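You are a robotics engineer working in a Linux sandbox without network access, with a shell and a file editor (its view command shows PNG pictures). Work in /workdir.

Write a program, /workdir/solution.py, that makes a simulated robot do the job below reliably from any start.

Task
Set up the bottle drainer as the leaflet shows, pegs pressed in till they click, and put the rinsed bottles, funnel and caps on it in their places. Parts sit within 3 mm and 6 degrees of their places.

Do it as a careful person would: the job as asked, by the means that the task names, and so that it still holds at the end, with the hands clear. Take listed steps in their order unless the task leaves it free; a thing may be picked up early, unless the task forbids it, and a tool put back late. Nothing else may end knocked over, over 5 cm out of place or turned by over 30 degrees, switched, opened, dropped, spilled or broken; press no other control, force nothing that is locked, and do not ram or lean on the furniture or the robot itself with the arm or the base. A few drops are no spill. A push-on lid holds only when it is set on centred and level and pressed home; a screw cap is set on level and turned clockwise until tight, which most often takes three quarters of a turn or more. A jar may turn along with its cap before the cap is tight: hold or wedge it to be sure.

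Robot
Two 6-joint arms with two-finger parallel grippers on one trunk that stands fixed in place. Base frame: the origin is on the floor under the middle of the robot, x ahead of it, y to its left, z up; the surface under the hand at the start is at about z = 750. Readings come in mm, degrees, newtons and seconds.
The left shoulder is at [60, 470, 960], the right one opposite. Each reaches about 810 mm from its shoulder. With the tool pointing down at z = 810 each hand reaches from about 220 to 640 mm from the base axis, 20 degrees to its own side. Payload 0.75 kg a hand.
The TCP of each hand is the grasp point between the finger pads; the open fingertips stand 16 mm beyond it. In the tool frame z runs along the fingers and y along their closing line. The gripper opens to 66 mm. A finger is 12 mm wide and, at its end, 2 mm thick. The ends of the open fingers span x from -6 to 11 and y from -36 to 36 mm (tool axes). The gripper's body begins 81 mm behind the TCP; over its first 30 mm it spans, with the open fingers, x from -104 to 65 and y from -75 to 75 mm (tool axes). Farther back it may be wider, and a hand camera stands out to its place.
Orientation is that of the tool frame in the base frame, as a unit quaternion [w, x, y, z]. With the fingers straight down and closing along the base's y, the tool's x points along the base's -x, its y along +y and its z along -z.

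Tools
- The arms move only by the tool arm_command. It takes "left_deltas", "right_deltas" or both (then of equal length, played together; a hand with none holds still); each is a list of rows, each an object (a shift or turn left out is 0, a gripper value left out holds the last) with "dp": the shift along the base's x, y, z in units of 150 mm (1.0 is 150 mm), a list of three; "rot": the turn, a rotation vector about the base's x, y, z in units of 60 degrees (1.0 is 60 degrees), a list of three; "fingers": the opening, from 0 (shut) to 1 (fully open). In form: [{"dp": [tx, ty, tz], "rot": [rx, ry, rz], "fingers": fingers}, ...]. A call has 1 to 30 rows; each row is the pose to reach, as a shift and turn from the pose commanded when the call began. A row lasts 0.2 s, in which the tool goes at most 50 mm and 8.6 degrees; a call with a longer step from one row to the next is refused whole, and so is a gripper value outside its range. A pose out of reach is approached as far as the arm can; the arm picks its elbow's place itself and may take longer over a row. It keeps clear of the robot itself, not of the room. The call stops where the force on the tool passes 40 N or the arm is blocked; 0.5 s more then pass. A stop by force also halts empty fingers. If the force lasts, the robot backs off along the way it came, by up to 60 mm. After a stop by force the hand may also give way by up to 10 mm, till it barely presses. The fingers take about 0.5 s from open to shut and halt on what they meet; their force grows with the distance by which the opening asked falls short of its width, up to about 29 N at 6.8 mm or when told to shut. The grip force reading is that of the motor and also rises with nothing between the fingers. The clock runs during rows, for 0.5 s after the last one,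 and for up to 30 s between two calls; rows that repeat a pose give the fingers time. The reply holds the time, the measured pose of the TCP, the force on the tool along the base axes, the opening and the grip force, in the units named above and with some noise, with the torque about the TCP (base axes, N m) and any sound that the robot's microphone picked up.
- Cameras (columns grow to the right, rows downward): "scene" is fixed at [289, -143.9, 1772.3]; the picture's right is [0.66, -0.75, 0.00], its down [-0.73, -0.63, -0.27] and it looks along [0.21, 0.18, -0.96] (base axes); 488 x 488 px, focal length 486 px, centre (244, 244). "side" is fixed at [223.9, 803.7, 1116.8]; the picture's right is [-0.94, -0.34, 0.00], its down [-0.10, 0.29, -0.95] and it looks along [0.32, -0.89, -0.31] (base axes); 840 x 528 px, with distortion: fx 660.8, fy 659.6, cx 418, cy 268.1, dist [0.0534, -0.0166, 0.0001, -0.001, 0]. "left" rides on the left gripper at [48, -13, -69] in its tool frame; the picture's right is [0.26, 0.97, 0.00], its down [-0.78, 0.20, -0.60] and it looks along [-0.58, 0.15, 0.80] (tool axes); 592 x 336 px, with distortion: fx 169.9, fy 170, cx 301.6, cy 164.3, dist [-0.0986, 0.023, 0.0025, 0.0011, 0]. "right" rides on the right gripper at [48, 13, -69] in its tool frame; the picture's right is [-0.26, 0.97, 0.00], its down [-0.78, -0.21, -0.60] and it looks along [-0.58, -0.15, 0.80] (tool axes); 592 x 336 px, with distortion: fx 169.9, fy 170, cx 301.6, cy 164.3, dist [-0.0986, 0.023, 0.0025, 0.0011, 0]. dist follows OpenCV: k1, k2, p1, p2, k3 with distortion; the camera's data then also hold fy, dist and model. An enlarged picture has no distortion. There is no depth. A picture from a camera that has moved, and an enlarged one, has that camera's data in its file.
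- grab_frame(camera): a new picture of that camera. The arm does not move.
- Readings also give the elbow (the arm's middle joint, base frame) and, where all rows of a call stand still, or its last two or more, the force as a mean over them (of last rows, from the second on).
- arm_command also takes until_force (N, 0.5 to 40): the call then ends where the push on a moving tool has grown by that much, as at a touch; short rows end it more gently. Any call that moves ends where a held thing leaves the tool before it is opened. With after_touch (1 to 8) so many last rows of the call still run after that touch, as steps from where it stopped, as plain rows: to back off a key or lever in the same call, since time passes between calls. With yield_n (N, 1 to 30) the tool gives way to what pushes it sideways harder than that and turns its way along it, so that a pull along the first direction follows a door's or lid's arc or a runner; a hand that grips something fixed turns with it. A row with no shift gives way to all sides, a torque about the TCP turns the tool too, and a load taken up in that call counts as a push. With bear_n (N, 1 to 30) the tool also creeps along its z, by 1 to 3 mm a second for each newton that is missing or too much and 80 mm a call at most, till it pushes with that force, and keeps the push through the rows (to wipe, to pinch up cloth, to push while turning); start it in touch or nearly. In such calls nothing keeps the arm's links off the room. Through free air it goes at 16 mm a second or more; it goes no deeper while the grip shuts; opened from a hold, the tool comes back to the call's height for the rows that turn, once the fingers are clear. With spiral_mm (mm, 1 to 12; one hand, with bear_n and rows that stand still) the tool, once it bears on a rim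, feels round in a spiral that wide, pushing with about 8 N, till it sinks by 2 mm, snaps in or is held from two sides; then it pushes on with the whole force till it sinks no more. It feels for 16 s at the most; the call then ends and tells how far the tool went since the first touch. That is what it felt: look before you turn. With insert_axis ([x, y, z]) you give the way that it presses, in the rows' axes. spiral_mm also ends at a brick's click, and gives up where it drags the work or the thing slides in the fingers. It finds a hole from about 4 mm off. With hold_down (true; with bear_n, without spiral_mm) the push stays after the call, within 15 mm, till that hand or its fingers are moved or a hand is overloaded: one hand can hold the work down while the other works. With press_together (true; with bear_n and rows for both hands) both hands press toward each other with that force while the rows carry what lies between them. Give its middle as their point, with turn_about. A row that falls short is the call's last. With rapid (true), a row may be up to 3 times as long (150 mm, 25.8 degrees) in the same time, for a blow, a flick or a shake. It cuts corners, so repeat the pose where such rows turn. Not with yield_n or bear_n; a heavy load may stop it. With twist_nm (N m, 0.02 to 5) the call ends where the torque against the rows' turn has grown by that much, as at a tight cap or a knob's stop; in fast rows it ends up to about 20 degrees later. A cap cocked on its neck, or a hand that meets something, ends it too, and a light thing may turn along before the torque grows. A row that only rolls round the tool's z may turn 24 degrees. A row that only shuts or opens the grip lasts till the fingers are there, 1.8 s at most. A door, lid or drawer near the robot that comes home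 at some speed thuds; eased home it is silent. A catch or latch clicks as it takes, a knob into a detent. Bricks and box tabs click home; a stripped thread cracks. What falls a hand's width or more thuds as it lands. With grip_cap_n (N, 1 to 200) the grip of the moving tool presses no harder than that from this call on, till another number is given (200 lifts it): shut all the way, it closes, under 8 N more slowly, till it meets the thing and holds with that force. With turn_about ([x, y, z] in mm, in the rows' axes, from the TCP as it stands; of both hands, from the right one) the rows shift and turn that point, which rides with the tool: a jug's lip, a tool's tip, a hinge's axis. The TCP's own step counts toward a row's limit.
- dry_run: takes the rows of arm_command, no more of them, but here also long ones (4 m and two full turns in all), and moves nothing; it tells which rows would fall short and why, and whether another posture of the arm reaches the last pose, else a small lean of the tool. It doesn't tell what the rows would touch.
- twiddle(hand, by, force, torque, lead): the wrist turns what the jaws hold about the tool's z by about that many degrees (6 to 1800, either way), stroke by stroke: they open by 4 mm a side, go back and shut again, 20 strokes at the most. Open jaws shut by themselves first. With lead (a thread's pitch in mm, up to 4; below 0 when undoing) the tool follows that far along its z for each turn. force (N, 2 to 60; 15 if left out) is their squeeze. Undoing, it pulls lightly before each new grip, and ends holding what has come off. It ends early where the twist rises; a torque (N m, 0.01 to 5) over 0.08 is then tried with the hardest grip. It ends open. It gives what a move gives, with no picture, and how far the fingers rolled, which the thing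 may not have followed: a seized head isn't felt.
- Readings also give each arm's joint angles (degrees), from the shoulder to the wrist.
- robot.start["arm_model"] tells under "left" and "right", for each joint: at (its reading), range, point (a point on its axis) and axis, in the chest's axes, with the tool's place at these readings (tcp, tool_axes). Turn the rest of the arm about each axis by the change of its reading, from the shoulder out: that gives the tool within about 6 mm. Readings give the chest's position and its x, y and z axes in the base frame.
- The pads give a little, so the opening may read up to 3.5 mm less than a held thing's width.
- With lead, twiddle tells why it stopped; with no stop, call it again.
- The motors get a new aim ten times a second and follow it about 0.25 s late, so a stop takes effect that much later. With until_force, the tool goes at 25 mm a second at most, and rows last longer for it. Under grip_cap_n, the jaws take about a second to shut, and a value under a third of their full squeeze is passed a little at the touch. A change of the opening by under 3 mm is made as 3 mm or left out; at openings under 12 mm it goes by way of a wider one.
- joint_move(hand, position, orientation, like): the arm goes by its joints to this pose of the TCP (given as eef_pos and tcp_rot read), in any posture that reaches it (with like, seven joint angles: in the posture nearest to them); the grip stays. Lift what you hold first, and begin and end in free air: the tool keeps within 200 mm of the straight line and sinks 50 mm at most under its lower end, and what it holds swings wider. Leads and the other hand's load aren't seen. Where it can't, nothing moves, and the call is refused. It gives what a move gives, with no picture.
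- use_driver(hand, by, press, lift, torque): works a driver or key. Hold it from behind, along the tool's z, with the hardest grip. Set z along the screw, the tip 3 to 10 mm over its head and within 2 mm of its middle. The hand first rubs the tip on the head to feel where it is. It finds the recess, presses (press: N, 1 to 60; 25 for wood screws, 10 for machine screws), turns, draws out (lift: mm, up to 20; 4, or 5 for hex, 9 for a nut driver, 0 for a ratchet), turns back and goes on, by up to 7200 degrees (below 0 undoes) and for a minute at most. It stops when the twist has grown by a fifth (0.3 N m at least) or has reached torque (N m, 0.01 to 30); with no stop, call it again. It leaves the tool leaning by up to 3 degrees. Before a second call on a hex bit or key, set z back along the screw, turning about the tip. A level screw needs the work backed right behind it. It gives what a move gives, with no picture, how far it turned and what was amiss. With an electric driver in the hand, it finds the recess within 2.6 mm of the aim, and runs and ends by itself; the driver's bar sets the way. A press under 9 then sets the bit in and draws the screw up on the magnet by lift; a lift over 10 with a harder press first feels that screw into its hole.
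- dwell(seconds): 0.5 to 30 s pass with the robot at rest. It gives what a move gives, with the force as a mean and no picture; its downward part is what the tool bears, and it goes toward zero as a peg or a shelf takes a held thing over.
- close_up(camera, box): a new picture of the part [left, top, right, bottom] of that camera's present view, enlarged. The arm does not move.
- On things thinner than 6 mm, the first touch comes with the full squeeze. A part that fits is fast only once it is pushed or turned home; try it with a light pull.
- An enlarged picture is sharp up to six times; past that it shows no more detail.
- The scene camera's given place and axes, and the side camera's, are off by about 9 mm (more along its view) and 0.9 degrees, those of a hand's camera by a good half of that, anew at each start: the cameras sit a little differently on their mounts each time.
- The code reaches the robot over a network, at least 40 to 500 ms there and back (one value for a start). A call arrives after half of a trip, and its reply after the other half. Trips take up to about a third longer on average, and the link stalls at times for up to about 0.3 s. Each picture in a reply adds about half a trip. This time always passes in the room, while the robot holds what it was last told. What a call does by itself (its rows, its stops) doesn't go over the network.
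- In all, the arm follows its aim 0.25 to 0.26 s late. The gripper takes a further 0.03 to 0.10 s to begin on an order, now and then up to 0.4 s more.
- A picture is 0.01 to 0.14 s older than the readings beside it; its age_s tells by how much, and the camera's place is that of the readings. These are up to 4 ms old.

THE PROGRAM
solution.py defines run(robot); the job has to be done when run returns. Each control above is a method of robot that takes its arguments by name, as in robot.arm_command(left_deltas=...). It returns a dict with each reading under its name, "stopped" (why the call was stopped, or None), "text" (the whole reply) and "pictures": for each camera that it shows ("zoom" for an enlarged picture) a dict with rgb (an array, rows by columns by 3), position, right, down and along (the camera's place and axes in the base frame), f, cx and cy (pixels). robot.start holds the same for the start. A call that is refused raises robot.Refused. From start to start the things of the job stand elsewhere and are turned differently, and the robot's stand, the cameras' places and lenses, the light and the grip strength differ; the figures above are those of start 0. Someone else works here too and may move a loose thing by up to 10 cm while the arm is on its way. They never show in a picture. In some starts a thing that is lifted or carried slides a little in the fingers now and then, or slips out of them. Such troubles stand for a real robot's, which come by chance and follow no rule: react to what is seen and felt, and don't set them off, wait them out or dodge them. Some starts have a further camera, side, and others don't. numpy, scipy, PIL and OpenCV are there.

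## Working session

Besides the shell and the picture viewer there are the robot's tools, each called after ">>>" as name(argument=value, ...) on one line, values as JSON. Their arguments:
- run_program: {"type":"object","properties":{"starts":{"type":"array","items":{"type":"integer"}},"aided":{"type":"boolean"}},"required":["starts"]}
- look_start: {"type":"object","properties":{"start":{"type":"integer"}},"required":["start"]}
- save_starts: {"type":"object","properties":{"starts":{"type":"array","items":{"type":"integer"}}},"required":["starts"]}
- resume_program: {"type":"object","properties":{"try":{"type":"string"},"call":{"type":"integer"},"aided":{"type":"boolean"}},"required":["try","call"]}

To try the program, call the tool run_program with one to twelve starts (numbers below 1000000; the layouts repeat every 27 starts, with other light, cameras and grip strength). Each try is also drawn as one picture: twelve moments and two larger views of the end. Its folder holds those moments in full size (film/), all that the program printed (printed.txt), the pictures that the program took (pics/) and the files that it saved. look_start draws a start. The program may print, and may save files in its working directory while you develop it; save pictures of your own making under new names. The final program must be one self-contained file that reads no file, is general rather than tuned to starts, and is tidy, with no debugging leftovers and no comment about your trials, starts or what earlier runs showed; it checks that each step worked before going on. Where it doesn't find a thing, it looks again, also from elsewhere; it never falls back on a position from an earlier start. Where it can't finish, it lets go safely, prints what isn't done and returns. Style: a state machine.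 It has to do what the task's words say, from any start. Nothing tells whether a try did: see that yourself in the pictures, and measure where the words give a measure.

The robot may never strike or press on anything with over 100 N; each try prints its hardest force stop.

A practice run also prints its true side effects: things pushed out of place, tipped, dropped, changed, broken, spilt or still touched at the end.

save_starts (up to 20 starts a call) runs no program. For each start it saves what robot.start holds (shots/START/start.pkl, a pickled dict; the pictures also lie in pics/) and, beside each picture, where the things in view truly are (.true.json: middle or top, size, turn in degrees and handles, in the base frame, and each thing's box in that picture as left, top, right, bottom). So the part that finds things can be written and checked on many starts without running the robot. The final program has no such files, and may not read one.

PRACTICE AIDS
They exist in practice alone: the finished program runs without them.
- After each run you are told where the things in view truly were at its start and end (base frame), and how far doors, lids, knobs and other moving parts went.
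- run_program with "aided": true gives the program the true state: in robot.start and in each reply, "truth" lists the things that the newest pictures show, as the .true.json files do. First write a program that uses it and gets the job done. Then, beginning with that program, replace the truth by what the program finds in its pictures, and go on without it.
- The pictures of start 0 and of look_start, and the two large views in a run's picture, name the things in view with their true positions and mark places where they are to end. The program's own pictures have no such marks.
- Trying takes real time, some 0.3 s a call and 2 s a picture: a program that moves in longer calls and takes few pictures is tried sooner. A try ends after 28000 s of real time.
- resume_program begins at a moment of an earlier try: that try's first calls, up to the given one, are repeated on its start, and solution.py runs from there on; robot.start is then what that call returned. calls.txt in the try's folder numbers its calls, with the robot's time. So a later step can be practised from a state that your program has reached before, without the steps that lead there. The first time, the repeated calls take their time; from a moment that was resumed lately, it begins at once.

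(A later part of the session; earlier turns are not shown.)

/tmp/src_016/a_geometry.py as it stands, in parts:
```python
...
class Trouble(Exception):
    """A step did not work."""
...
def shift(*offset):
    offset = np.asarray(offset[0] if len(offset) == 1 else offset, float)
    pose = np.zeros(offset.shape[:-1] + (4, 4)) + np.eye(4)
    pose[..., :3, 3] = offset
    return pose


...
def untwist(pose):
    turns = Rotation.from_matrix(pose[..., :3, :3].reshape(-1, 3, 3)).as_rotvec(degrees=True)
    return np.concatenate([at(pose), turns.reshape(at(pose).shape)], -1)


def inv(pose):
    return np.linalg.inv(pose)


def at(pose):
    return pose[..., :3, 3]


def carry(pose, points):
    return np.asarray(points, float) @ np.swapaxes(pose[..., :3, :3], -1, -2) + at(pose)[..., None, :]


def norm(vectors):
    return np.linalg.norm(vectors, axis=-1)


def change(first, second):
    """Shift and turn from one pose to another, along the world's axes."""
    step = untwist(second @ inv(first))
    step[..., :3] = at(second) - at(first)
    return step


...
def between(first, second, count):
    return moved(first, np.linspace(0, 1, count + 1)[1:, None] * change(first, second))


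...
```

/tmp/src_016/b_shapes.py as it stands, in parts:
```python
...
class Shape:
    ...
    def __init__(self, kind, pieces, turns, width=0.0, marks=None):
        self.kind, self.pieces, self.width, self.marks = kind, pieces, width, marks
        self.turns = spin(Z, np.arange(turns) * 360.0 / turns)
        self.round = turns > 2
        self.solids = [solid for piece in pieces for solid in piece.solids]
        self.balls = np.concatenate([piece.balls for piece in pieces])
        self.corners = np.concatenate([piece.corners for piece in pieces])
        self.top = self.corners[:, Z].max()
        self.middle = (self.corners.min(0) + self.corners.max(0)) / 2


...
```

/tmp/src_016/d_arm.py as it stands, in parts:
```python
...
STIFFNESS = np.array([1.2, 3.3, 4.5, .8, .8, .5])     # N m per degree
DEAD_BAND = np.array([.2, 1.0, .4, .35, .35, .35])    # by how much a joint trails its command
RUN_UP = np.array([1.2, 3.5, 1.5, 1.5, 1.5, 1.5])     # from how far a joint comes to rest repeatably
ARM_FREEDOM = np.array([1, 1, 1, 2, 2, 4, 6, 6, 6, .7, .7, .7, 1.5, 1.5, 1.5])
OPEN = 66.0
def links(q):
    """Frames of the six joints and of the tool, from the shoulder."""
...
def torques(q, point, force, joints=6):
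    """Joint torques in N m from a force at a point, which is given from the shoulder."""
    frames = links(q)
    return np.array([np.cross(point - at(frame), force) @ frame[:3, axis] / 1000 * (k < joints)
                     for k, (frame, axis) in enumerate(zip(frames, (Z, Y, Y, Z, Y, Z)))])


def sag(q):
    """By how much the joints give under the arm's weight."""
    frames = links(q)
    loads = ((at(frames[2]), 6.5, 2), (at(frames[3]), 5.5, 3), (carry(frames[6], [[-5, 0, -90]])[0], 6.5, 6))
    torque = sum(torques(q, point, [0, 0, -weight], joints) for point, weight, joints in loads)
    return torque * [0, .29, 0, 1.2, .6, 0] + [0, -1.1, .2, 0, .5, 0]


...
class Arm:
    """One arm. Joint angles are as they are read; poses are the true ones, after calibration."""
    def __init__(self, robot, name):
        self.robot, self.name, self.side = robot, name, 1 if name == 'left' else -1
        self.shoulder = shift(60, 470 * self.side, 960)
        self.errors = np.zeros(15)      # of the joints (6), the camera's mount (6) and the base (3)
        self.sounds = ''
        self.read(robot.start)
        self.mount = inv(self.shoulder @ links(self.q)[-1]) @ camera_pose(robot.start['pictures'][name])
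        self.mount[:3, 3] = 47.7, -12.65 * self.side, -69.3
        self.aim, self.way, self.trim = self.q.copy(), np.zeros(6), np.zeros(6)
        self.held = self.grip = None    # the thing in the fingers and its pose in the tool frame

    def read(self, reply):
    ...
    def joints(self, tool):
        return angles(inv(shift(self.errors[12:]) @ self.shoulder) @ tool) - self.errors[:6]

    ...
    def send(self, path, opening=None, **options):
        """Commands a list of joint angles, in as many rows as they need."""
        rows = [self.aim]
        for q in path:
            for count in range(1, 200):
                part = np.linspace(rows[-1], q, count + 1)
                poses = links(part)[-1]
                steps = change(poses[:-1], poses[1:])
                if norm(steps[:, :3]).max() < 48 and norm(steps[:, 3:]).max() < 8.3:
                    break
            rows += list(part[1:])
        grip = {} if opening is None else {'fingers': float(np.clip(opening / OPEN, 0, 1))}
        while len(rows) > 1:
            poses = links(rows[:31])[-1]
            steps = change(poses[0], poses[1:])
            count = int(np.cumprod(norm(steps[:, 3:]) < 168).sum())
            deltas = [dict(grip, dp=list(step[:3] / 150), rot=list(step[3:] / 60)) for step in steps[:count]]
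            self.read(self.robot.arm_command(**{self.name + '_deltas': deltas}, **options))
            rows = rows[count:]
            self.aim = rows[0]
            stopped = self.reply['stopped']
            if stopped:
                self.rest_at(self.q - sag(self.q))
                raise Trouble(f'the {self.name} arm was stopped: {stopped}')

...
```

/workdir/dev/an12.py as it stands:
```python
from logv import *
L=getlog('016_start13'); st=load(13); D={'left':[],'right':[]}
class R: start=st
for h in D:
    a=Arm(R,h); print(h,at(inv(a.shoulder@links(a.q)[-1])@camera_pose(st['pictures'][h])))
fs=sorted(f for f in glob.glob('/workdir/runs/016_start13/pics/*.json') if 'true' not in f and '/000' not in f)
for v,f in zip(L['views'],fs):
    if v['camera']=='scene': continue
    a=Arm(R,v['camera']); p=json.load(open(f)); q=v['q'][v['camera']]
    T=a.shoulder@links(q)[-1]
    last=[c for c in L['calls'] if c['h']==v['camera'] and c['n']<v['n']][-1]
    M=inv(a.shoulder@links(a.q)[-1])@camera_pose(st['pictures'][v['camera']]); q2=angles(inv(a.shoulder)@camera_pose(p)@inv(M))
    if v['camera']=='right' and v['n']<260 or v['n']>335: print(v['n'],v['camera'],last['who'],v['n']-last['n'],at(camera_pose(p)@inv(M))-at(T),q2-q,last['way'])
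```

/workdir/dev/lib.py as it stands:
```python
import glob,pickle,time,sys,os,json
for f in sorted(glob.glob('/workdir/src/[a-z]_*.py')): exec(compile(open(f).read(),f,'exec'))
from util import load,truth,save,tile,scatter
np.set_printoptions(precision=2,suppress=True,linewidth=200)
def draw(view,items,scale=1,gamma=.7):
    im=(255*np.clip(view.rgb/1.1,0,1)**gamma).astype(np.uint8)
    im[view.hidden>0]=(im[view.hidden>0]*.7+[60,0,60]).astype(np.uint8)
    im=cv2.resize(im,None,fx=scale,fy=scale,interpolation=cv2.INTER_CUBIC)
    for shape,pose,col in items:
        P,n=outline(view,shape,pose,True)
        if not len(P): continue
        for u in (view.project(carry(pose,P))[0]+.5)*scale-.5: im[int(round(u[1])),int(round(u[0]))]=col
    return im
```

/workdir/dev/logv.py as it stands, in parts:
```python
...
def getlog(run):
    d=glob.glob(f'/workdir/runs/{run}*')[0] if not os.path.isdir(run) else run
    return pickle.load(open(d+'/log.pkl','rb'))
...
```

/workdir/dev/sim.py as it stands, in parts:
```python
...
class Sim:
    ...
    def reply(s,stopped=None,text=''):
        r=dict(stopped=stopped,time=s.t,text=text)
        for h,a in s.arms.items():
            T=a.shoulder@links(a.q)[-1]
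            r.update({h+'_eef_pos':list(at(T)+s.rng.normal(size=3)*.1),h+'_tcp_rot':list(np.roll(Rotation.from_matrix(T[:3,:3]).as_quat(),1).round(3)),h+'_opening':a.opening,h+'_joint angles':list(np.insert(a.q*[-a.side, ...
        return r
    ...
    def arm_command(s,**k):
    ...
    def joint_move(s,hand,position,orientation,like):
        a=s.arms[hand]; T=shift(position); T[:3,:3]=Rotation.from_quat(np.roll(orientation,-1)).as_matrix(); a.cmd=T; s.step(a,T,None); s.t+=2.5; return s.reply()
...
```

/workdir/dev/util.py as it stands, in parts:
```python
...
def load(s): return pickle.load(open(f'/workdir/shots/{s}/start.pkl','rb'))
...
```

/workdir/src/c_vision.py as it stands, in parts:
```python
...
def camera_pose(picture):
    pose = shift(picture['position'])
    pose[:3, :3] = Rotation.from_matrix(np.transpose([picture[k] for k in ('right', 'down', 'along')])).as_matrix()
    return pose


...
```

```bash
cd /workdir/dev; python - <<'E'
from logv import *
for s in list(range(8))+[13,19]:
    st=load(s)
    class R: start=st
    o=[]
    for h in('left','right'):
        a=Arm(R,h); T=shift(st[h+'_eef_pos']); T[:3,:3]=Rotation.from_quat(np.roll(st[h+'_tcp_rot'],-1)).as_matrix()
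        o+=[untwist(inv(T)@camera_pose(st['pictures'][h])), change(T,a.shoulder@links(a.q)[-1])[:3]]
    print(s,*o)
st=load(13); print(st['pictures']['right'].keys(), st['pictures']['right']['position'])
print(json.load(open('/workdir/runs/016_start13/pics/000_right.json')))
print(json.load(open('/workdir/runs/016_start13/pics/061_right.json')))
print(json.load(open('/workdir/runs/016_start13/pics/060_zoom.json')))
E
```

```text
0 [ 47.65 -12.65 -69.12 -31.1  -23.92  72.43] [-0.01  0.01  0.02] [ 48.12  14.11 -68.86 -25.55 -33.43 100.73] [0.06 0.06 0.04]
1 [ 47.59 -12.54 -69.02 -31.13 -23.9   72.46] [ 0.01  0.01 -0.02] [ 47.05  10.91 -68.64 -25.67 -33.34 100.81] [-0.01 -0.    0.  ]
2 [ 47.57 -12.48 -69.1  -31.16 -23.98  72.45] [ 0.02  0.04 -0.  ] [ 47.31  11.5  -69.14 -25.72 -33.38 100.9 ] [0.04 0.03 0.02]
3 [ 47.73 -12.81 -68.85 -31.23 -24.03  72.51] [ 0.01 -0.03  0.01] [ 49.01  11.51 -68.93 -25.68 -33.44 100.88] [ 0.02 -0.    0.  ]
4 [ 47.79 -12.94 -69.02 -31.15 -23.96  72.39] [ 0.02 -0.    0.02] [ 49.34  11.51 -68.63 -25.55 -33.4  100.78] [0.01 0.   0.03]
5 [ 47.99 -12.55 -68.63 -31.12 -24.15  72.38] [-0.04  0.03 -0.07] [ 46.15  12.04 -68.61 -25.68 -33.38 100.79] [-0.02 -0.01 -0.02]
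6 [ 47.83 -12.9  -68.95 -31.21 -23.88  72.49] [0.   0.01 0.  ] [ 49.23  10.65 -68.6  -25.75 -33.34 100.83] [ 0.03  0.02 -0.02]
7 [ 47.23 -12.76 -68.95 -31.12 -23.98  72.45] [ 0.05  0.01 -0.  ] [ 48.05  10.87 -68.85 -25.81 -33.42 100.75] [ 0.   -0.01 -0.01]
13 [ 47.85 -12.75 -69.02 -31.2  -23.96  72.56] [ 0.02 -0.01  0.04] [ 46.21  13.91 -68.67 -25.68 -33.34 100.79] [0.04 0.04 0.01]
19 [ 48.01 -12.95 -68.92 -31.16 -23.91  72.49] [ 0.01 -0.03  0.03] [ 47.91  13.91 -69.06 -25.58 -33.29 100.77] [0.02 0.02 0.02]
dict_keys(['position', 'right', 'down', 'along', 'f', 'cx', 'cy', 'fy', 'dist', 'model', 'age_s', 'rgb']) [ 294.2  -84.1 1090.9]
{'position': [294.2, -84.1, 1090.9], 'right': [0.2558, 0.9667, -0.0111], 'down': [0.7795, -0.1995, 0.5938], 'along': [0.5718, -0.1606, -0.8046], 'f': 169.9, 'cx': 301.6, 'cy': 164.3, 'fy': 170.0, 'dist': [-0.0986, 0.023, 0.0025, 0.0011, 0], 'model': 'radial', 'age_s': 0.076}
{'position': [406.9, 47.9, 857.4], 'right': [-0.283, 0.9298, 0.2351], 'down': [0.0999, -0.2152, 0.9715], 'along': [0.9539, 0.2984, -0.032], 'f': 169.9, 'cx': 301.6, 'cy': 164.3, 'fy': 170.0, 'dist': [-0.0986, 0.023, 0.0025, 0.0011, 0], 'model': 'radial', 'age_s': 0.096}
{'position': [456.5, 267.0, 973.6], 'right': [0.8163, -0.3043, 0.491], 'down': [-0.5414, -0.1065, 0.834], 'along': [-0.2015, -0.9466, -0.2516], 'f': 322.0, 'cx': 318.6, 'cy': 352.9, 'age_s': 0.095}
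```

```bash
cd /workdir/dev; sed -i "s/M=inv(a.shoulder@links(a.q)\[-1\])@camera_pose(st\['pictures'\]\[v\['camera'\]\]);/M=a.mount; p['position']=p['position']-(at(camera_pose(st['pictures'][v['camera']]))-at(a.shoulder@links(a.q)[-1]@M));/" an12.py; python an12.py | sed -n '3,50p' | cut -c1-110
```

```text
10 right follow 1 [-0.06 -0.19  0.05] [-0.02 -0.04  0.03 -0.03 -0.01 -0.05] [ 1.  1.  1.  1. -1.  1.]
12 right follow 1 [ 0.08 -0.41  0.23] [-0.02 -0.09  0.11 -0.06 -0.04 -0.05] [ 1.  1. -1. -1.  1. -1.]
14 right follow 1 [ 0.13 -0.19  0.56] [ 0.03 -0.08  0.03 -0.23  0.05  0.2 ] [ 1. -1.  1. -1. -1.  1.]
16 right follow 1 [-0.26 -0.44  0.43] [ 0.01 -0.13  0.17 -0.02  0.01  0.1 ] [ 1.  1. -1.  1.  1.  1.]
18 right follow 1 [ 0.45 -0.14  0.46] [-0.05  0.03 -0.11  0.07  0.01 -0.01] [-1. -1. -1.  1.  1.  1.]
22 right follow 1 [-0.07 -0.02 -0.1 ] [ 0.01 -0.03  0.08 -0.07 -0.09  0.13] [ 1. -1.  1. -1. -1. -1.]
38 right settle 1 [ 0.25 -0.38 -0.29] [-0.07  0.01  0.01  0.03 -0.05  0.03] [-1.  1.  1. -1. -1.  1.]
47 right settle 3 [-0.27 -0.39 -1.49] [ 0.01  0.07  0.12 -0.19 -0.02  0.18] [ 1.  1.  1. -1. -1.  1.]
52 right settle 2 [ 0.02 -0.48  0.05] [-0.01 -0.08  0.17 -0.22 -0.02  0.23] [ 1.  1.  1. -1. -1.  1.]
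57 right settle 2 [-0.51 -0.57 -1.33] [-0.   -0.01  0.2   0.03 -0.06 -0.  ] [ 1.  1.  1. -1. -1.  1.]
65 right settle 1 [ 0.04 -0.24  0.14] [-0.04 -0.06  0.05  0.01 -0.04  0.02] [-1.  1.  1. -1. -1.  1.]
74 right settle 3 [-0.78 -0.39 -1.39] [ 0.04 -0.04  0.34  0.11 -0.23 -0.1 ] [ 1.  1.  1.  1. -1. -1.]
77 right settle 2 [ 0.03 -0.81 -0.42] [-0.04 -0.1   0.25  0.02 -0.15 -0.14] [ 1.  1.  1.  1. -1. -1.]
86 right settle 1 [-0.07 -0.2   0.04] [-0.03 -0.03  0.01  0.07 -0.01  0.04] [-1.  1.  1. -1. -1.  1.]
95 right settle 3 [-0.31 -0.49 -1.2 ] [-0.01  0.04  0.18  0.13 -0.15 -0.17] [ 1.  1.  1.  1. -1. -1.]
100 right settle 2 [ 0.43 -0.48  0.04] [-0.05 -0.04  0.07  0.07 -0.09 -0.1 ] [ 1.  1.  1.  1. -1. -1.]
114 right settle 3 [-0.72 -0.58 -1.47] [ 0.03  0.06  0.18 -0.09 -0.02  0.2 ] [ 1.  1.  1. -1. -1.  1.]
118 right settle 2 [ 0.08 -0.28  0.12] [-0.03 -0.04  0.05  0.   -0.02 -0.  ] [ 1.  1.  1. -1. -1.  1.]
121 right settle 2 [-0.14 -0.25 -0.03] [ 0.02 -0.02  0.07 -0.11  0.04  0.18] [ 1.  1.  1. -1. -1.  1.]
129 right settle 1 [ 0.11 -0.43  0.07] [-0.06 -0.05  0.06 -0.07 -0.06  0.02] [-1.  1. -1. -1. -1.  1.]
137 right settle 3 [-0.99 -0.85 -1.64] [ 0.03  0.03  0.26  0.07 -0.07 -0.17] [ 1.  1.  1. -1. -1.  1.]
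142 right settle 2 [-0.26 -0.31 -0.08] [ 0.01 -0.04  0.08  0.    0.01  0.08] [ 1.  1.  1. -1. -1.  1.]
146 right settle 2 [ 0.12 -0.27  0.28] [-0.01 -0.06  0.06 -0.03  0.01  0.05] [ 1.  1.  1. -1. -1.  1.]
163 right settle 3 [-0.75 -1.06 -1.17] [ 0.03 -0.02  0.28 -0.04 -0.04  0.07] [ 1.  1.  1. -1. -1.  1.]
166 right settle 2 [-0.29 -0.49  0.12] [-0.   -0.12  0.19  0.01 -0.06  0.06] [ 1.  1.  1. -1. -1.  1.]
183 right settle 3 [-0.49 -0.79 -1.33] [ 0.01  0.02  0.22 -0.03 -0.09  0.01] [ 1.  1.  1. -1. -1.  1.]
188 right settle 2 [ 0.22 -0.21  0.11] [-0.03 -0.03  0.03  0.01 -0.01  0.02] [ 1.  1.  1. -1. -1.  1.]
205 right settle 3 [-0.19 -0.48 -0.98] [ 0.    0.05  0.1  -0.03 -0.04  0.07] [ 1.  1.  1. -1. -1.  1.]
209 right settle 2 [-0.01 -0.39  0.33] [-0.01 -0.11  0.15 -0.02 -0.05  0.03] [ 1.  1.  1. -1. -1.  1.]
226 right settle 3 [-0.7  -0.97 -1.29] [ 0.02 -0.03  0.32 -0.04 -0.12  0.04] [ 1.  1.  1. -1. -1.  1.]
230 right settle 2 [-0.16 -0.19  0.17] [ 0.03 -0.07  0.11 -0.07 -0.04  0.1 ] [ 1.  1.  1. -1. -1.  1.]
247 right settle 3 [-0.66 -0.71 -1.29] [ 0.04  0.02  0.21 -0.05 -0.07  0.08] [ 1.  1.  1. -1. -1.  1.]
250 right settle 2 [-0.1  -0.39 -0.05] [-0.01 -0.08  0.16 -0.02 -0.09  0.04] [ 1.  1.  1. -1. -1.  1.]
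340 left settle 1 [-0.13  0.25 -0.1 ] [-0.01 -0.04  0.13  0.14 -0.07 -0.15] [ 1.  1. -1.  1. -1. -1.]
349 right follow 1 [ 0.46 -0.3   0.12] [-0.04 -0.04  0.03 -0.02 -0.12 -0.03] [ 1.  1. -1.  1. -1. -1.]
350 left settle 3 [ 0.47  0.89 -2.06] [ 0.09  0.    0.36  0.08 -0.2  -0.13] [ 1.  1.  1.  1. -1. -1.]
354 right follow 6 [0.83 0.53 0.24] [ 0.03  0.04 -0.1   0.03 -0.19 -0.1 ] [ 1.  1. -1.  1. -1. -1.]
355 left settle 2 [ 0.24  0.04 -0.11] [ 0.03 -0.02  0.08  0.04 -0.12 -0.01] [ 1.  1.  1.  1. -1. -1.]
362 right follow 14 [ 1.08  1.04 -0.12] [ 0.06  0.17 -0.22  0.07 -0.18 -0.09] [ 1.  1. -1.  1. -1. -1.]
363 left follow 2 [ 0.01  0.5  -0.12] [ 0.03 -0.08  0.18  0.05 -0.08 -0.08] [-1.   -1.    1.   -0.17  1.   -1.
365 left settle 1 [0.17 0.12 0.11] [ 0.02 -0.02  0.    0.01 -0.03 -0.06] [ 1.  1.  1.  1. -1.  1.]
374 right follow 1 [ 0.14 -0.47 -0.11] [-0.    0.01  0.05  0.04  0.12  0.05] [-1.  -0.6 -1.  -1.  -1.  -1. ]
375 left follow 5 [-0.14 -0.82  4.91] [-0.08 -0.35 -0.45 -0.01  0.19 -0.12] [-1. -1. -1. -1.  1. -1.]
393 right follow 1 [ 0.07 -0.4   0.15] [ 0.03 -0.03  0.06 -0.09  0.11  0.08] [-1.  1. -1. -1. -1.  1.]
394 left follow 5 [ 0.86 -0.88  0.5 ] [-0.01  0.13 -0.4   0.04 -0.04 -0.09] [-1.  1. -1. -1. -1. -1.]
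```

```bash
cd /workdir; python - <<'E'
import re
p='src/d_arm.py'; s=open(p).read()
s=s.replace("""DEAD_BAND = np.array([.2, 1.0, .4, .35, .35, .35])    # by how much a joint trails its command
RUN_UP = np.array([1.2, 3.5, 1.5, 1.5, 1.5, 1.5])     # from how far a joint comes to rest repeatably
""","""RUN_UP = np.array([1.2, 3.5, 1.5, 1.2, 1.2, 1.2])     # from how far a joint comes to rest repeatably
NIMBLE = np.array([1, .25, 1, .5, .5, .3])            # how well a joint takes small steps
""")
s=s.replace('''def sag(q):
    """By how much the joints give under the arm's weight."""
    frames = links(q)
    loads = ((at(frames[2]), 6.5, 2), (at(frames[3]), 5.5, 3), (carry(frames[6], [[-5, 0, -90]])[0], 6.5, 6))
    torque = sum(torques(q, point, [0, 0, -weight], joints) for point, weight, joints in loads)
    return torque * [0, .29, 0, 1.2, .6, 0] + [0, -1.1, .2, 0, .5, 0]
''','''def give(q):
    """By how much the joints sag under the arm's weight, and by how much their friction lets them trail."""
    frames = links(q)
    loads = ((at(frames[2]), 6.5, 2), (at(frames[3]), 5.5, 3), (carry(frames[6], [[-5, 0, -90]])[0], 6.5, 6))
    torque = sum(torques(q, point, [0, 0, -weight], joints) for point, weight, joints in loads)
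    return (torque * [0, .18, .075, .67, .25, 5] + [0, .11, .146, 0, -.07, 0],
            np.abs(torque) * [0, .075, 0, 0, 0, 0] + [.15, .58, .3, .1, .18, .1])
''')
s=s.replace("""        self.sounds = ''
        self.read(robot.start)""","""        self.sounds, self.partner = '', None
        self.read(robot.start)""")
old=s[s.index("            self.read(self.robot.arm_command("):]
new='''            reply = self.robot.arm_command(**{self.name + '_deltas': deltas}, **options)
            rows = rows[count:]
            self.aim = rows[0]
            for arm in (self, self.partner):
                arm.read(reply)
            if reply['stopped']:
                for arm in (self, self.partner):
                    arm.rest_at(arm.q - give(arm.q)[0])
                raise Trouble(f'the {self.name} arm was stopped: {reply["stopped"]}')

    def rest_at(self, q):
        """Gives the arm an absolute aim, since a stopped call leaves the last one unknown."""
        tool = self.shoulder @ links(q)[-1]
        like = np.insert(q * [-self.side, 1, 1, -self.side, 1, -self.side], 2, 0)
        turn = np.roll(Rotation.from_matrix(tool[:3, :3]).as_quat(), 1)
        self.aim, self.way, self.trim = q.copy(), np.zeros(6), np.zeros(6)
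        try:
            self.read(self.robot.joint_move(hand=self.name, position=list(at(tool)), orientation=list(turn),
                                            like=list(like)))
        except self.robot.Refused:
            self.aim = self.q.copy()

    def command(self, q):
        sag, trail = give(q)
        return q - sag + trail * self.way - self.trim

    def follow(self, path, opening=None):
        """Takes the joints along a path, making up for sag and friction."""
        commands, last = [], self.q + self.aim - self.command(self.q)
        for q in path:
            self.way = np.clip(self.way + (q - last) / .15, -1, 1)
            commands.append(self.command(q))
            last = q
        self.send(commands, opening)

    def line(self, start, goal, pace):
        """Joint angles along a straight line of the tool, pace mm apart."""
        path = self.joints(between(start, goal, int(norm(at(goal) - at(start)) / pace) + 1))
        if not np.isfinite(path).all() or np.abs(np.diff(np.r_[[self.q], path], axis=0)).max() > 45:
            raise Trouble(f'the {self.name} arm cannot go straight there')
        return path

    def glide(self, offset, pace=8.0):
        """Shifts the tool along a straight line."""
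        self.follow(self.line(self.tool(), shift(offset) @ self.tool(), pace))

    def steer(self, tool, pace=6.0):
        """Goes straight on to a pose, and notes by how much the joints miss it."""
        path = self.line(self.tool(), tool, pace)
        self.follow(np.r_[path, path[-1:]])
        self.trim = self.trim + .5 * np.clip(self.q - path[-1], -1, 1)

    def settle(self, tool, onward, within=1.2, rounds=2, path=(), opening=None):
        """Brings the tool to rest at a pose, each joint arriving the way that it has to go on."""
        q, ahead = self.joints(tool), self.joints(shift(onward) @ tool)
        if not np.isfinite(q + ahead).all():
            raise Trouble(f'the {self.name} arm cannot reach there')
        way = np.where(np.abs(ahead - q) > .1, np.sign(ahead - q), 1.0)
        back = -way * RUN_UP
        away = at(self.tool(q + back + 2 * give(q)[1] * way)) - at(tool)
        back += (q - ahead) * max(0, (away @ onward / norm(onward) + 3) / norm(onward))
        for _ in range(rounds):
            self.way = way
            aim = self.command(q)
            path = [waypoint - give(waypoint)[0] for waypoint in path]
            self.send(path + [aim + back * k / 6 for k in (6, 6, 5, 4, 3, 2, 1, 0, 0)], opening)
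            self.trim = self.trim + .6 * np.clip(self.q - q, -1.5, 1.5)
            path = ()
            if norm(at(self.tool()) - at(tool)) < within:
                break

    def creep(self, tool, point, within=.6, rounds=6):
        """Nudges the joints till a point in the tool frame is straight over or under where a tool pose has it."""
        weight = np.array([1, 1, .15, .6, .6, .3]) ** 2
        for _ in range(rounds):
            poses = self.tool(self.q + np.r_[np.zeros((1, 6)), .01 * np.eye(6)])
            misses = change(poses @ shift(point), tool @ shift(point))
            if norm(misses[0, :2]) < within:
                break
            slope = (misses[0] - misses[1:]) / .01
            step = np.linalg.solve(slope * weight @ slope.T + np.diag((1.2 / NIMBLE) ** 2), slope * weight @ misses[0])
            step[1] = max(step[1], 0)
            way = np.clip(self.way + step / .1, -1, 1)
            self.trim = self.trim - .5 * step
            nudge, self.way = .8 * step + .7 * give(self.q)[1] * (way - self.way), way
            self.send([self.aim + nudge] * 2)

    def push(self, aims, point, forces):
        """Commands joint angles together with the deflections that press down at a point."""
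        per_newton = torques(self.q + self.errors[:6], point - at(self.shoulder), [0, 0, -1]) / STIFFNESS
        self.send(aims + np.outer(forces, per_newton))

    def ease(self):
        """Stops pressing."""
        self.way, self.trim = np.zeros(6), np.zeros(6)
        self.send(np.linspace(self.aim, self.command(self.q), 4)[1:])

    def open(self, opening, rows=1):
        self.send([self.aim] * rows, opening)

    def close(self, force=200):
        self.send([self.aim], 0, grip_cap_n=force)

    def holds(self, shape):
        return shape.width - (9 if shape.soft else 5) < self.opening < shape.width + 3

    def squeeze(self, shape, pose):
        """How the fingers flatten a soft thing at a pose, in the thing's frame."""
        grip = inv(self.tool()) @ pose
        return inv(grip) @ np.diag([1, min(1, (self.opening + 1.2) / shape.width) if shape.soft else 1, 1, 1]) @ grip
'''
s=s.replace(old,new)
open(p,'w').write(s)
p='src/b_shapes.py'; s=open(p).read()
s=s.replace("        self.round = turns > 2\n","        self.round, self.soft = turns > 2, kind in ('bottle', 'cap')\n")
open(p,'w').write(s)
E
cd dev; python - <<'E'
from lib import *
rows=pickle.load(open('/tmp/rows.pkl','rb'))
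def oldsag(q):
    frames = links(q)
    loads = ((at(frames[2]), 6.5, 2), (at(frames[3]), 5.5, 3), (carry(frames[6], [[-5, 0, -90]])[0], 6.5, 6))
    torque = sum(torques(q, point, [0, 0, -weight], joints) for point, weight, joints in loads)
    return torque * [0, .29, 0, 1.2, .6, 0] + [0, -1.1, .2, 0, .5, 0]
for j in range(6):
    R=[r for r in rows if r[8]>=1 and abs(r[9][j])>.1 and r[7][j]>[1,3,1.2,1.2,1.2,1.2][j]]
    e=np.array([(r[5]-oldsag(r[4])+give(r[4])[0]-give(r[4])[1]*r[6])[j] for r in R]); w=np.array([r[6][j] for r in R])
    print(j,len(R),e[w>0].mean().round(2),e[w<0].mean().round(2),e.std().round(2))
E
```

```text
0 357 -0.02 -0.02 0.1
1 385 0.07 0.04 0.28
2 395 0.06 -0.0 0.31
3 413 0.05 -0.02 0.28
4 410 -0.02 -0.03 0.25
5 416 -0.05 -0.14 0.43
```

```bash
cd /workdir; for s in 7 19; do echo start $s; grep -A1 "== press cap rail" runs/016_start$s/trace.txt | grep push | cut -c1-100; done; for s in 13 7 19; do echo pegs $s; grep -B1 -A3 "== press .* peg" runs/016_start$s/trace.txt | grep "push\|measure" | cut -c1-80; done
```

```text
start 7
[114 229]     push 4 offset [ 0.07 -0.16  3.78] F [1.7, 2.2, 9.3]
[141 277]     push 4 offset [-0.94 -1.25 -0.12] F [-0.6, -6.5, 4.5]
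[163 318]     push 4 offset [-0.11 -0.39  3.37] F [-0.2, 0.9, 10.1]
[185 360]     push 4 offset [-1.05 -0.89 -0.3 ] F [-0.5, -5.3, 7.1]
[210 404]     push 4 offset [-0.93 -1.16 -0.28] F [0.2, -1.3, 5.1]
[231 442]     push 4 offset [-1.14 -0.98 -0.72] F [1.3, 0.4, 4.4]
start 19
[148 298]     push 4 offset [-0.76 -0.71  0.18] F [-1.0, -7.5, 5.2]
[170 338]     push 4 offset [-0.6  -1.24 -0.64] F [1.6, 2.8, 6.4]
[190 372]     push 4 offset [-1.02 -1.34 -0.12] F [4.1, 4.4, 4.5]
[211 408]     push 4 offset [-0.09  0.22  3.74] F [0.4, 0.4, 8.5]
[231 443]     push 4 offset [-0.94 -1.01 -0.  ] F [0.2, -2.2, 5.0]
pegs 13
[57 116]   measure slide 0.6 offset [ 1.04 -0.46 17.32] turn [-0.07  0.07  0.08]
[58 118]     push 4 offset [-0.14 -1.01  4.78] F [2.5, 2.1, 8.1]
[59 120]     push 12 offset [-1.65 -2.52 -0.57] F [2.5, 2.6, 16.6]
[77 154]   measure slide 0.6 offset [ 0.97 -0.21 20.31] turn [ 0.12 -0.06  0.3 ]
[78 157]     push 4 offset [0.4  0.04 4.98] F [-7.2, -5.1, 10.1]
[79 159]     push 12 offset [-0.7  -1.24 -0.45] F [-3.9, -2.6, 16.0]
[100 203]   measure slide 1.3 offset [ 0.64 -0.38 20.11] turn [-0.54  0.25 -0.1 
[101 205]     push 4 offset [ 0.71  3.56 11.35] F [-3.5, -2.5, 16.0]
[121 239]   measure slide 0.2 offset [ 0.17 -0.14 19.1 ] turn [-0.15 -0.01  0.  
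[122 242]     push 4 offset [-0.54 -0.02  4.87] F [-2.2, -4.5, 10.0]
[123 243]     push 12 offset [-1.62 -0.51 -0.64] F [2.4, 2.0, 18.3]
[287 547]   measure slide 0.2 offset [-0.35 -0.35 17.47] turn [ 0.17  0.23 -0.03
[288 549]     push 4 offset [-0.04  0.43  5.32] F [1.2, 2.3, 9.7]
[289 551]     push 12 offset [-1.51 -1.4  -0.13] F [-2.0, -8.3, 17.6]
[308 587]   measure slide 0.2 offset [ 0.15 -0.02 20.79] turn [ 0.04 -0.32 -0.15
[309 590]     push 4 offset [-0.51  0.33  4.51] F [-4.8, -11.6, 11.9]
[310 591]     push 12 offset [-1.27 -0.2  -0.45] F [1.9, 4.2, 17.9]
[332 631]   measure slide 0.6 offset [ 0.04  0.11 18.78] turn [ 0.06  0.15 -0.  
[333 633]     push 4 offset [0.23 0.3  4.74] F [-3.4, -5.9, 10.3]
[334 635]     push 12 offset [-0.72  0.12 -0.28] F [3.0, 4.1, 17.4]
pegs 7
[53 107]   measure slide 0.5 offset [ 0.08 -0.84 19.75] turn [ 0.05 -0.13  0.16]
[54 110]     push 4 offset [ 1.14 -0.2   5.25] F [1.1, -4.4, 8.9]
[55 111]     push 12 offset [ 0.23  0.04 -0.51] F [4.1, -7.3, 17.7]
[74 151]   measure slide 0.9 offset [ 0.72 -0.2  20.28] turn [-0.48 -0.18 -0.36]
[75 154]     push 4 offset [-0.19  0.46  4.8 ] F [-7.9, -6.3, 9.8]
[76 156]     push 12 offset [-0.8  -0.61 -0.46] F [2.3, 1.5, 15.9]
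[94 189]   measure slide 0.3 offset [ 0.52  0.9  20.38] turn [ 0.03 -0.06 -0.02]
[95 192]     push 4 offset [-0.03  0.61  4.85] F [1.9, 3.9, 11.0]
[96 194]     push 12 offset [-1.82  0.1  -0.52] F [-2.0, -6.0, 16.0]
[266 509]   measure slide 0.1 offset [ 0.24  0.35 19.24] turn [-0.04 -0.21  0.23
[267 512]     push 4 offset [-0.17  0.3   4.91] F [2.7, 7.1, 9.3]
[268 513]     push 12 offset [-1.93 -0.79 -0.5 ] F [1.3, 4.4, 16.8]
[292 557]   measure slide 0.4 offset [ 0.42 -0.2  17.94] turn [-0.09 -0.13  0.25
[293 560]     push 4 offset [-0.28  0.59  5.3 ] F [2.3, 3.7, 10.3]
[294 561]     push 12 offset [-2.48 -0.54 -0.6 ] F [-0.1, -0.7, 17.3]
[314 604]   measure slide 0.1 offset [ 0.43  0.23 18.97] turn [-0.13 -0.11 -0.3 
[315 607]     push 4 offset [0.34 1.04 5.16] F [-0.2, -0.8, 9.9]
[316 608]     push 12 offset [-1.27  0.11 -0.75] F [1.2, 2.9, 16.4]
pegs 19
[76 154]   measure slide 0.2 offset [-0.87 -0.21 20.26] turn [0.04 0.19 0.18]
[77 156]     push 4 offset [0.7  0.09 5.57] F [-7.9, 7.9, 9.9]
[78 158]     push 12 offset [ 0.1   0.27 -0.6 ] F [-4.2, 5.0, 16.0]
[102 204]   measure slide 0.2 offset [ 0.51 -0.43 19.73] turn [-0.27 -0.17 -0.11
[103 206]     push 4 offset [1.33 1.34 5.74] F [-2.2, -2.8, 8.5]
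[104 208]     push 12 offset [ 0.18  0.29 -0.52] F [-3.2, -2.7, 15.2]
[128 257]   measure slide 0.3 offset [ 0.36 -0.16 18.95] turn [ 0.02 -0.02 -0.31
[129 259]     push 4 offset [-0.21  0.49  5.17] F [-3.9, -1.9, 10.4]
[130 261]     push 12 offset [-1.93 -0.86 -0.21] F [-2.2, -1.1, 17.4]
[264 501]   measure slide 0.8 offset [ 0.79 -0.56 20.67] turn [ 0.45 -0.01  0.13
[265 503]     push 4 offset [-0.03 -0.3   5.01] F [-4.5, -6.3, 11.2]
[266 505]     push 12 offset [-2.4  -0.99 -0.4 ] F [-3.2, -4.0, 17.9]
[284 542]   measure slide 0.1 offset [ 0.36  0.8  19.89] turn [ 0.01 -0.26  0.16
[285 544]     push 4 offset [-0.2   0.51  5.55] F [0.9, 2.1, 9.8]
[286 546]     push 12 offset [-1.94 -0.8  -0.34] F [-1.6, -2.1, 16.6]
[314 599]   measure slide 1.7 offset [ 0.69  0.46 19.99] turn [1.05 0.17 0.11]
[315 602]     push 4 offset [0.39 1.53 5.43] F [4.0, 0.9, 8.0]
[316 604]     push 12 offset [-1.1   0.61 -0.17] F [7.7, 2.3, 16.3]
```

```bash
cd /workdir/dev; python - <<'E'
from logv import *
for run in('016_start13','016_start7','016_start19'):
    L=getlog(run); out={}
    for f in L['fits']:
        if f['shape']=='DRAINER' and f['n']>45 and f['reach']<7:
            cam=L['views'][f['views'][0][0]]['camera']; k='scene' if cam=='scene' else 'side' if f['reach']==6 else 'own'
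            out.setdefault(k,[]).append('%.2f/%d'%(f['support'],f['seen']))
    for k in out: print(run,k,' '.join(out[k]))
E
```

```text
016_start13 side 1.00/326 0.95/302 0.98/281 1.00/430 1.00/410 1.00/397 1.00/404 0.99/308 0.98/313 1.00/301 0.98/328 0.98/325 0.99/323 0.99/325 0.99/319 0.99/322 0.98/323 0.99/322 0.97/322 0.99/323 0.98/322 0.99/326 0.98/323 1.00/207 0.97/200 0.99/193 0.99/239 0.95/207 0.98/231 0.98/214 0.95/220 0.95/192 1.00/173 1.00/153
016_start13 own 0.98/115 0.97/139 0.97/139 0.95/230 0.92/236 0.91/341 0.79/333 0.99/138 0.96/132 0.96/128 0.88/88 0.89/92 0.88/97 0.87/90 0.88/95 0.87/90 0.84/98 0.88/90 0.85/104 0.86/91 0.85/94 0.83/90 0.86/92 0.99/212 0.95/208 0.97/217 0.97/280 0.96/273 0.94/165 0.93/151 0.81/153 0.00/0 0.00/0 1.00/90
016_start13 scene 1.00/482 1.00/440 1.00/438 1.00/438 1.00/438 1.00/440 1.00/441 1.00/293
016_start7 side 1.00/394 1.00/350 1.00/440 1.00/403 1.00/369 1.00/358 1.00/336 1.00/340 1.00/339 0.99/344 1.00/336 1.00/337 0.99/338 1.00/334 1.00/338 1.00/336 0.99/345 1.00/335 1.00/335 0.99/339 1.00/225 1.00/204 1.00/196 1.00/252 0.96/232 0.99/215 0.98/212 0.98/189 1.00/181 1.00/181 0.99/148 1.00/179 1.00/176 0.92/129 0.99/121 0.98/122 1.00/119 0.20/120
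016_start7 own 0.99/85 1.00/82 0.99/223 0.97/231 0.99/107 0.99/104 0.77/52 0.81/67 0.76/58 0.85/65 0.81/75 0.82/65 0.84/73 0.78/60 0.81/70 0.83/64 0.83/71 0.81/72 0.73/60 0.82/71 0.98/138 0.97/148 0.95/147 1.00/257 0.98/261 0.96/271 0.99/145 0.99/137 1.00/13 1.00/16 0.98/127 0.00/0 0.00/0 0.91/43 0.00/0 0.00/0 0.00/0
016_start7 scene 1.00/421 1.00/423 1.00/424 1.00/424 1.00/424 1.00/425 0.87/258 0.87/258
016_start19 scene 1.00/568 1.00/422 1.00/422 1.00/422 1.00/423 0.98/420 1.00/320 1.00/264
016_start19 side 1.00/446 1.00/428 0.99/453 0.98/435 0.97/449 1.00/344 1.00/330 1.00/318 1.00/322 1.00/317 1.00/323 1.00/322 1.00/318 1.00/321 1.00/319 1.00/321 1.00/321 1.00/317 1.00/255 0.97/255 0.99/207 0.98/212 0.99/247 0.99/233 1.00/184 1.00/191 1.00/143 1.00/175 1.00/184 1.00/182 1.00/178 0.99/180 1.00/175 1.00/176 0.99/174 1.00/175 1.00/175 0.99/175 1.00/179 1.00/172 0.99/177 1.00/178 1.00/177 1.00/174 0.93/103 1.00/95 1.00/95 1.00/90 1.00/90 0.97/70
016_start19 own 1.00/64 1.00/104 0.98/49 0.98/66 0.98/65 0.97/272 0.96/274 0.96/273 0.72/39 0.82/45 0.82/39 0.79/52 0.73/41 0.84/45 0.84/45 0.86/51 0.83/48 0.85/62 0.97/76 0.94/81 0.96/200 0.96/201 0.95/181 0.88/174 0.00/0 0.00/0 0.96/56 0.00/0 0.00/0 0.00/0 0.00/0 0.00/0 0.00/0 0.00/0 0.17/6 0.00/0 0.00/0 0.45/20 0.00/0 0.00/0 0.33/15 0.00/0 0.00/0 0.45/20 0.00/0 0.00/0 0.00/0 0.00/0 0.00/0 0.00/0
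```

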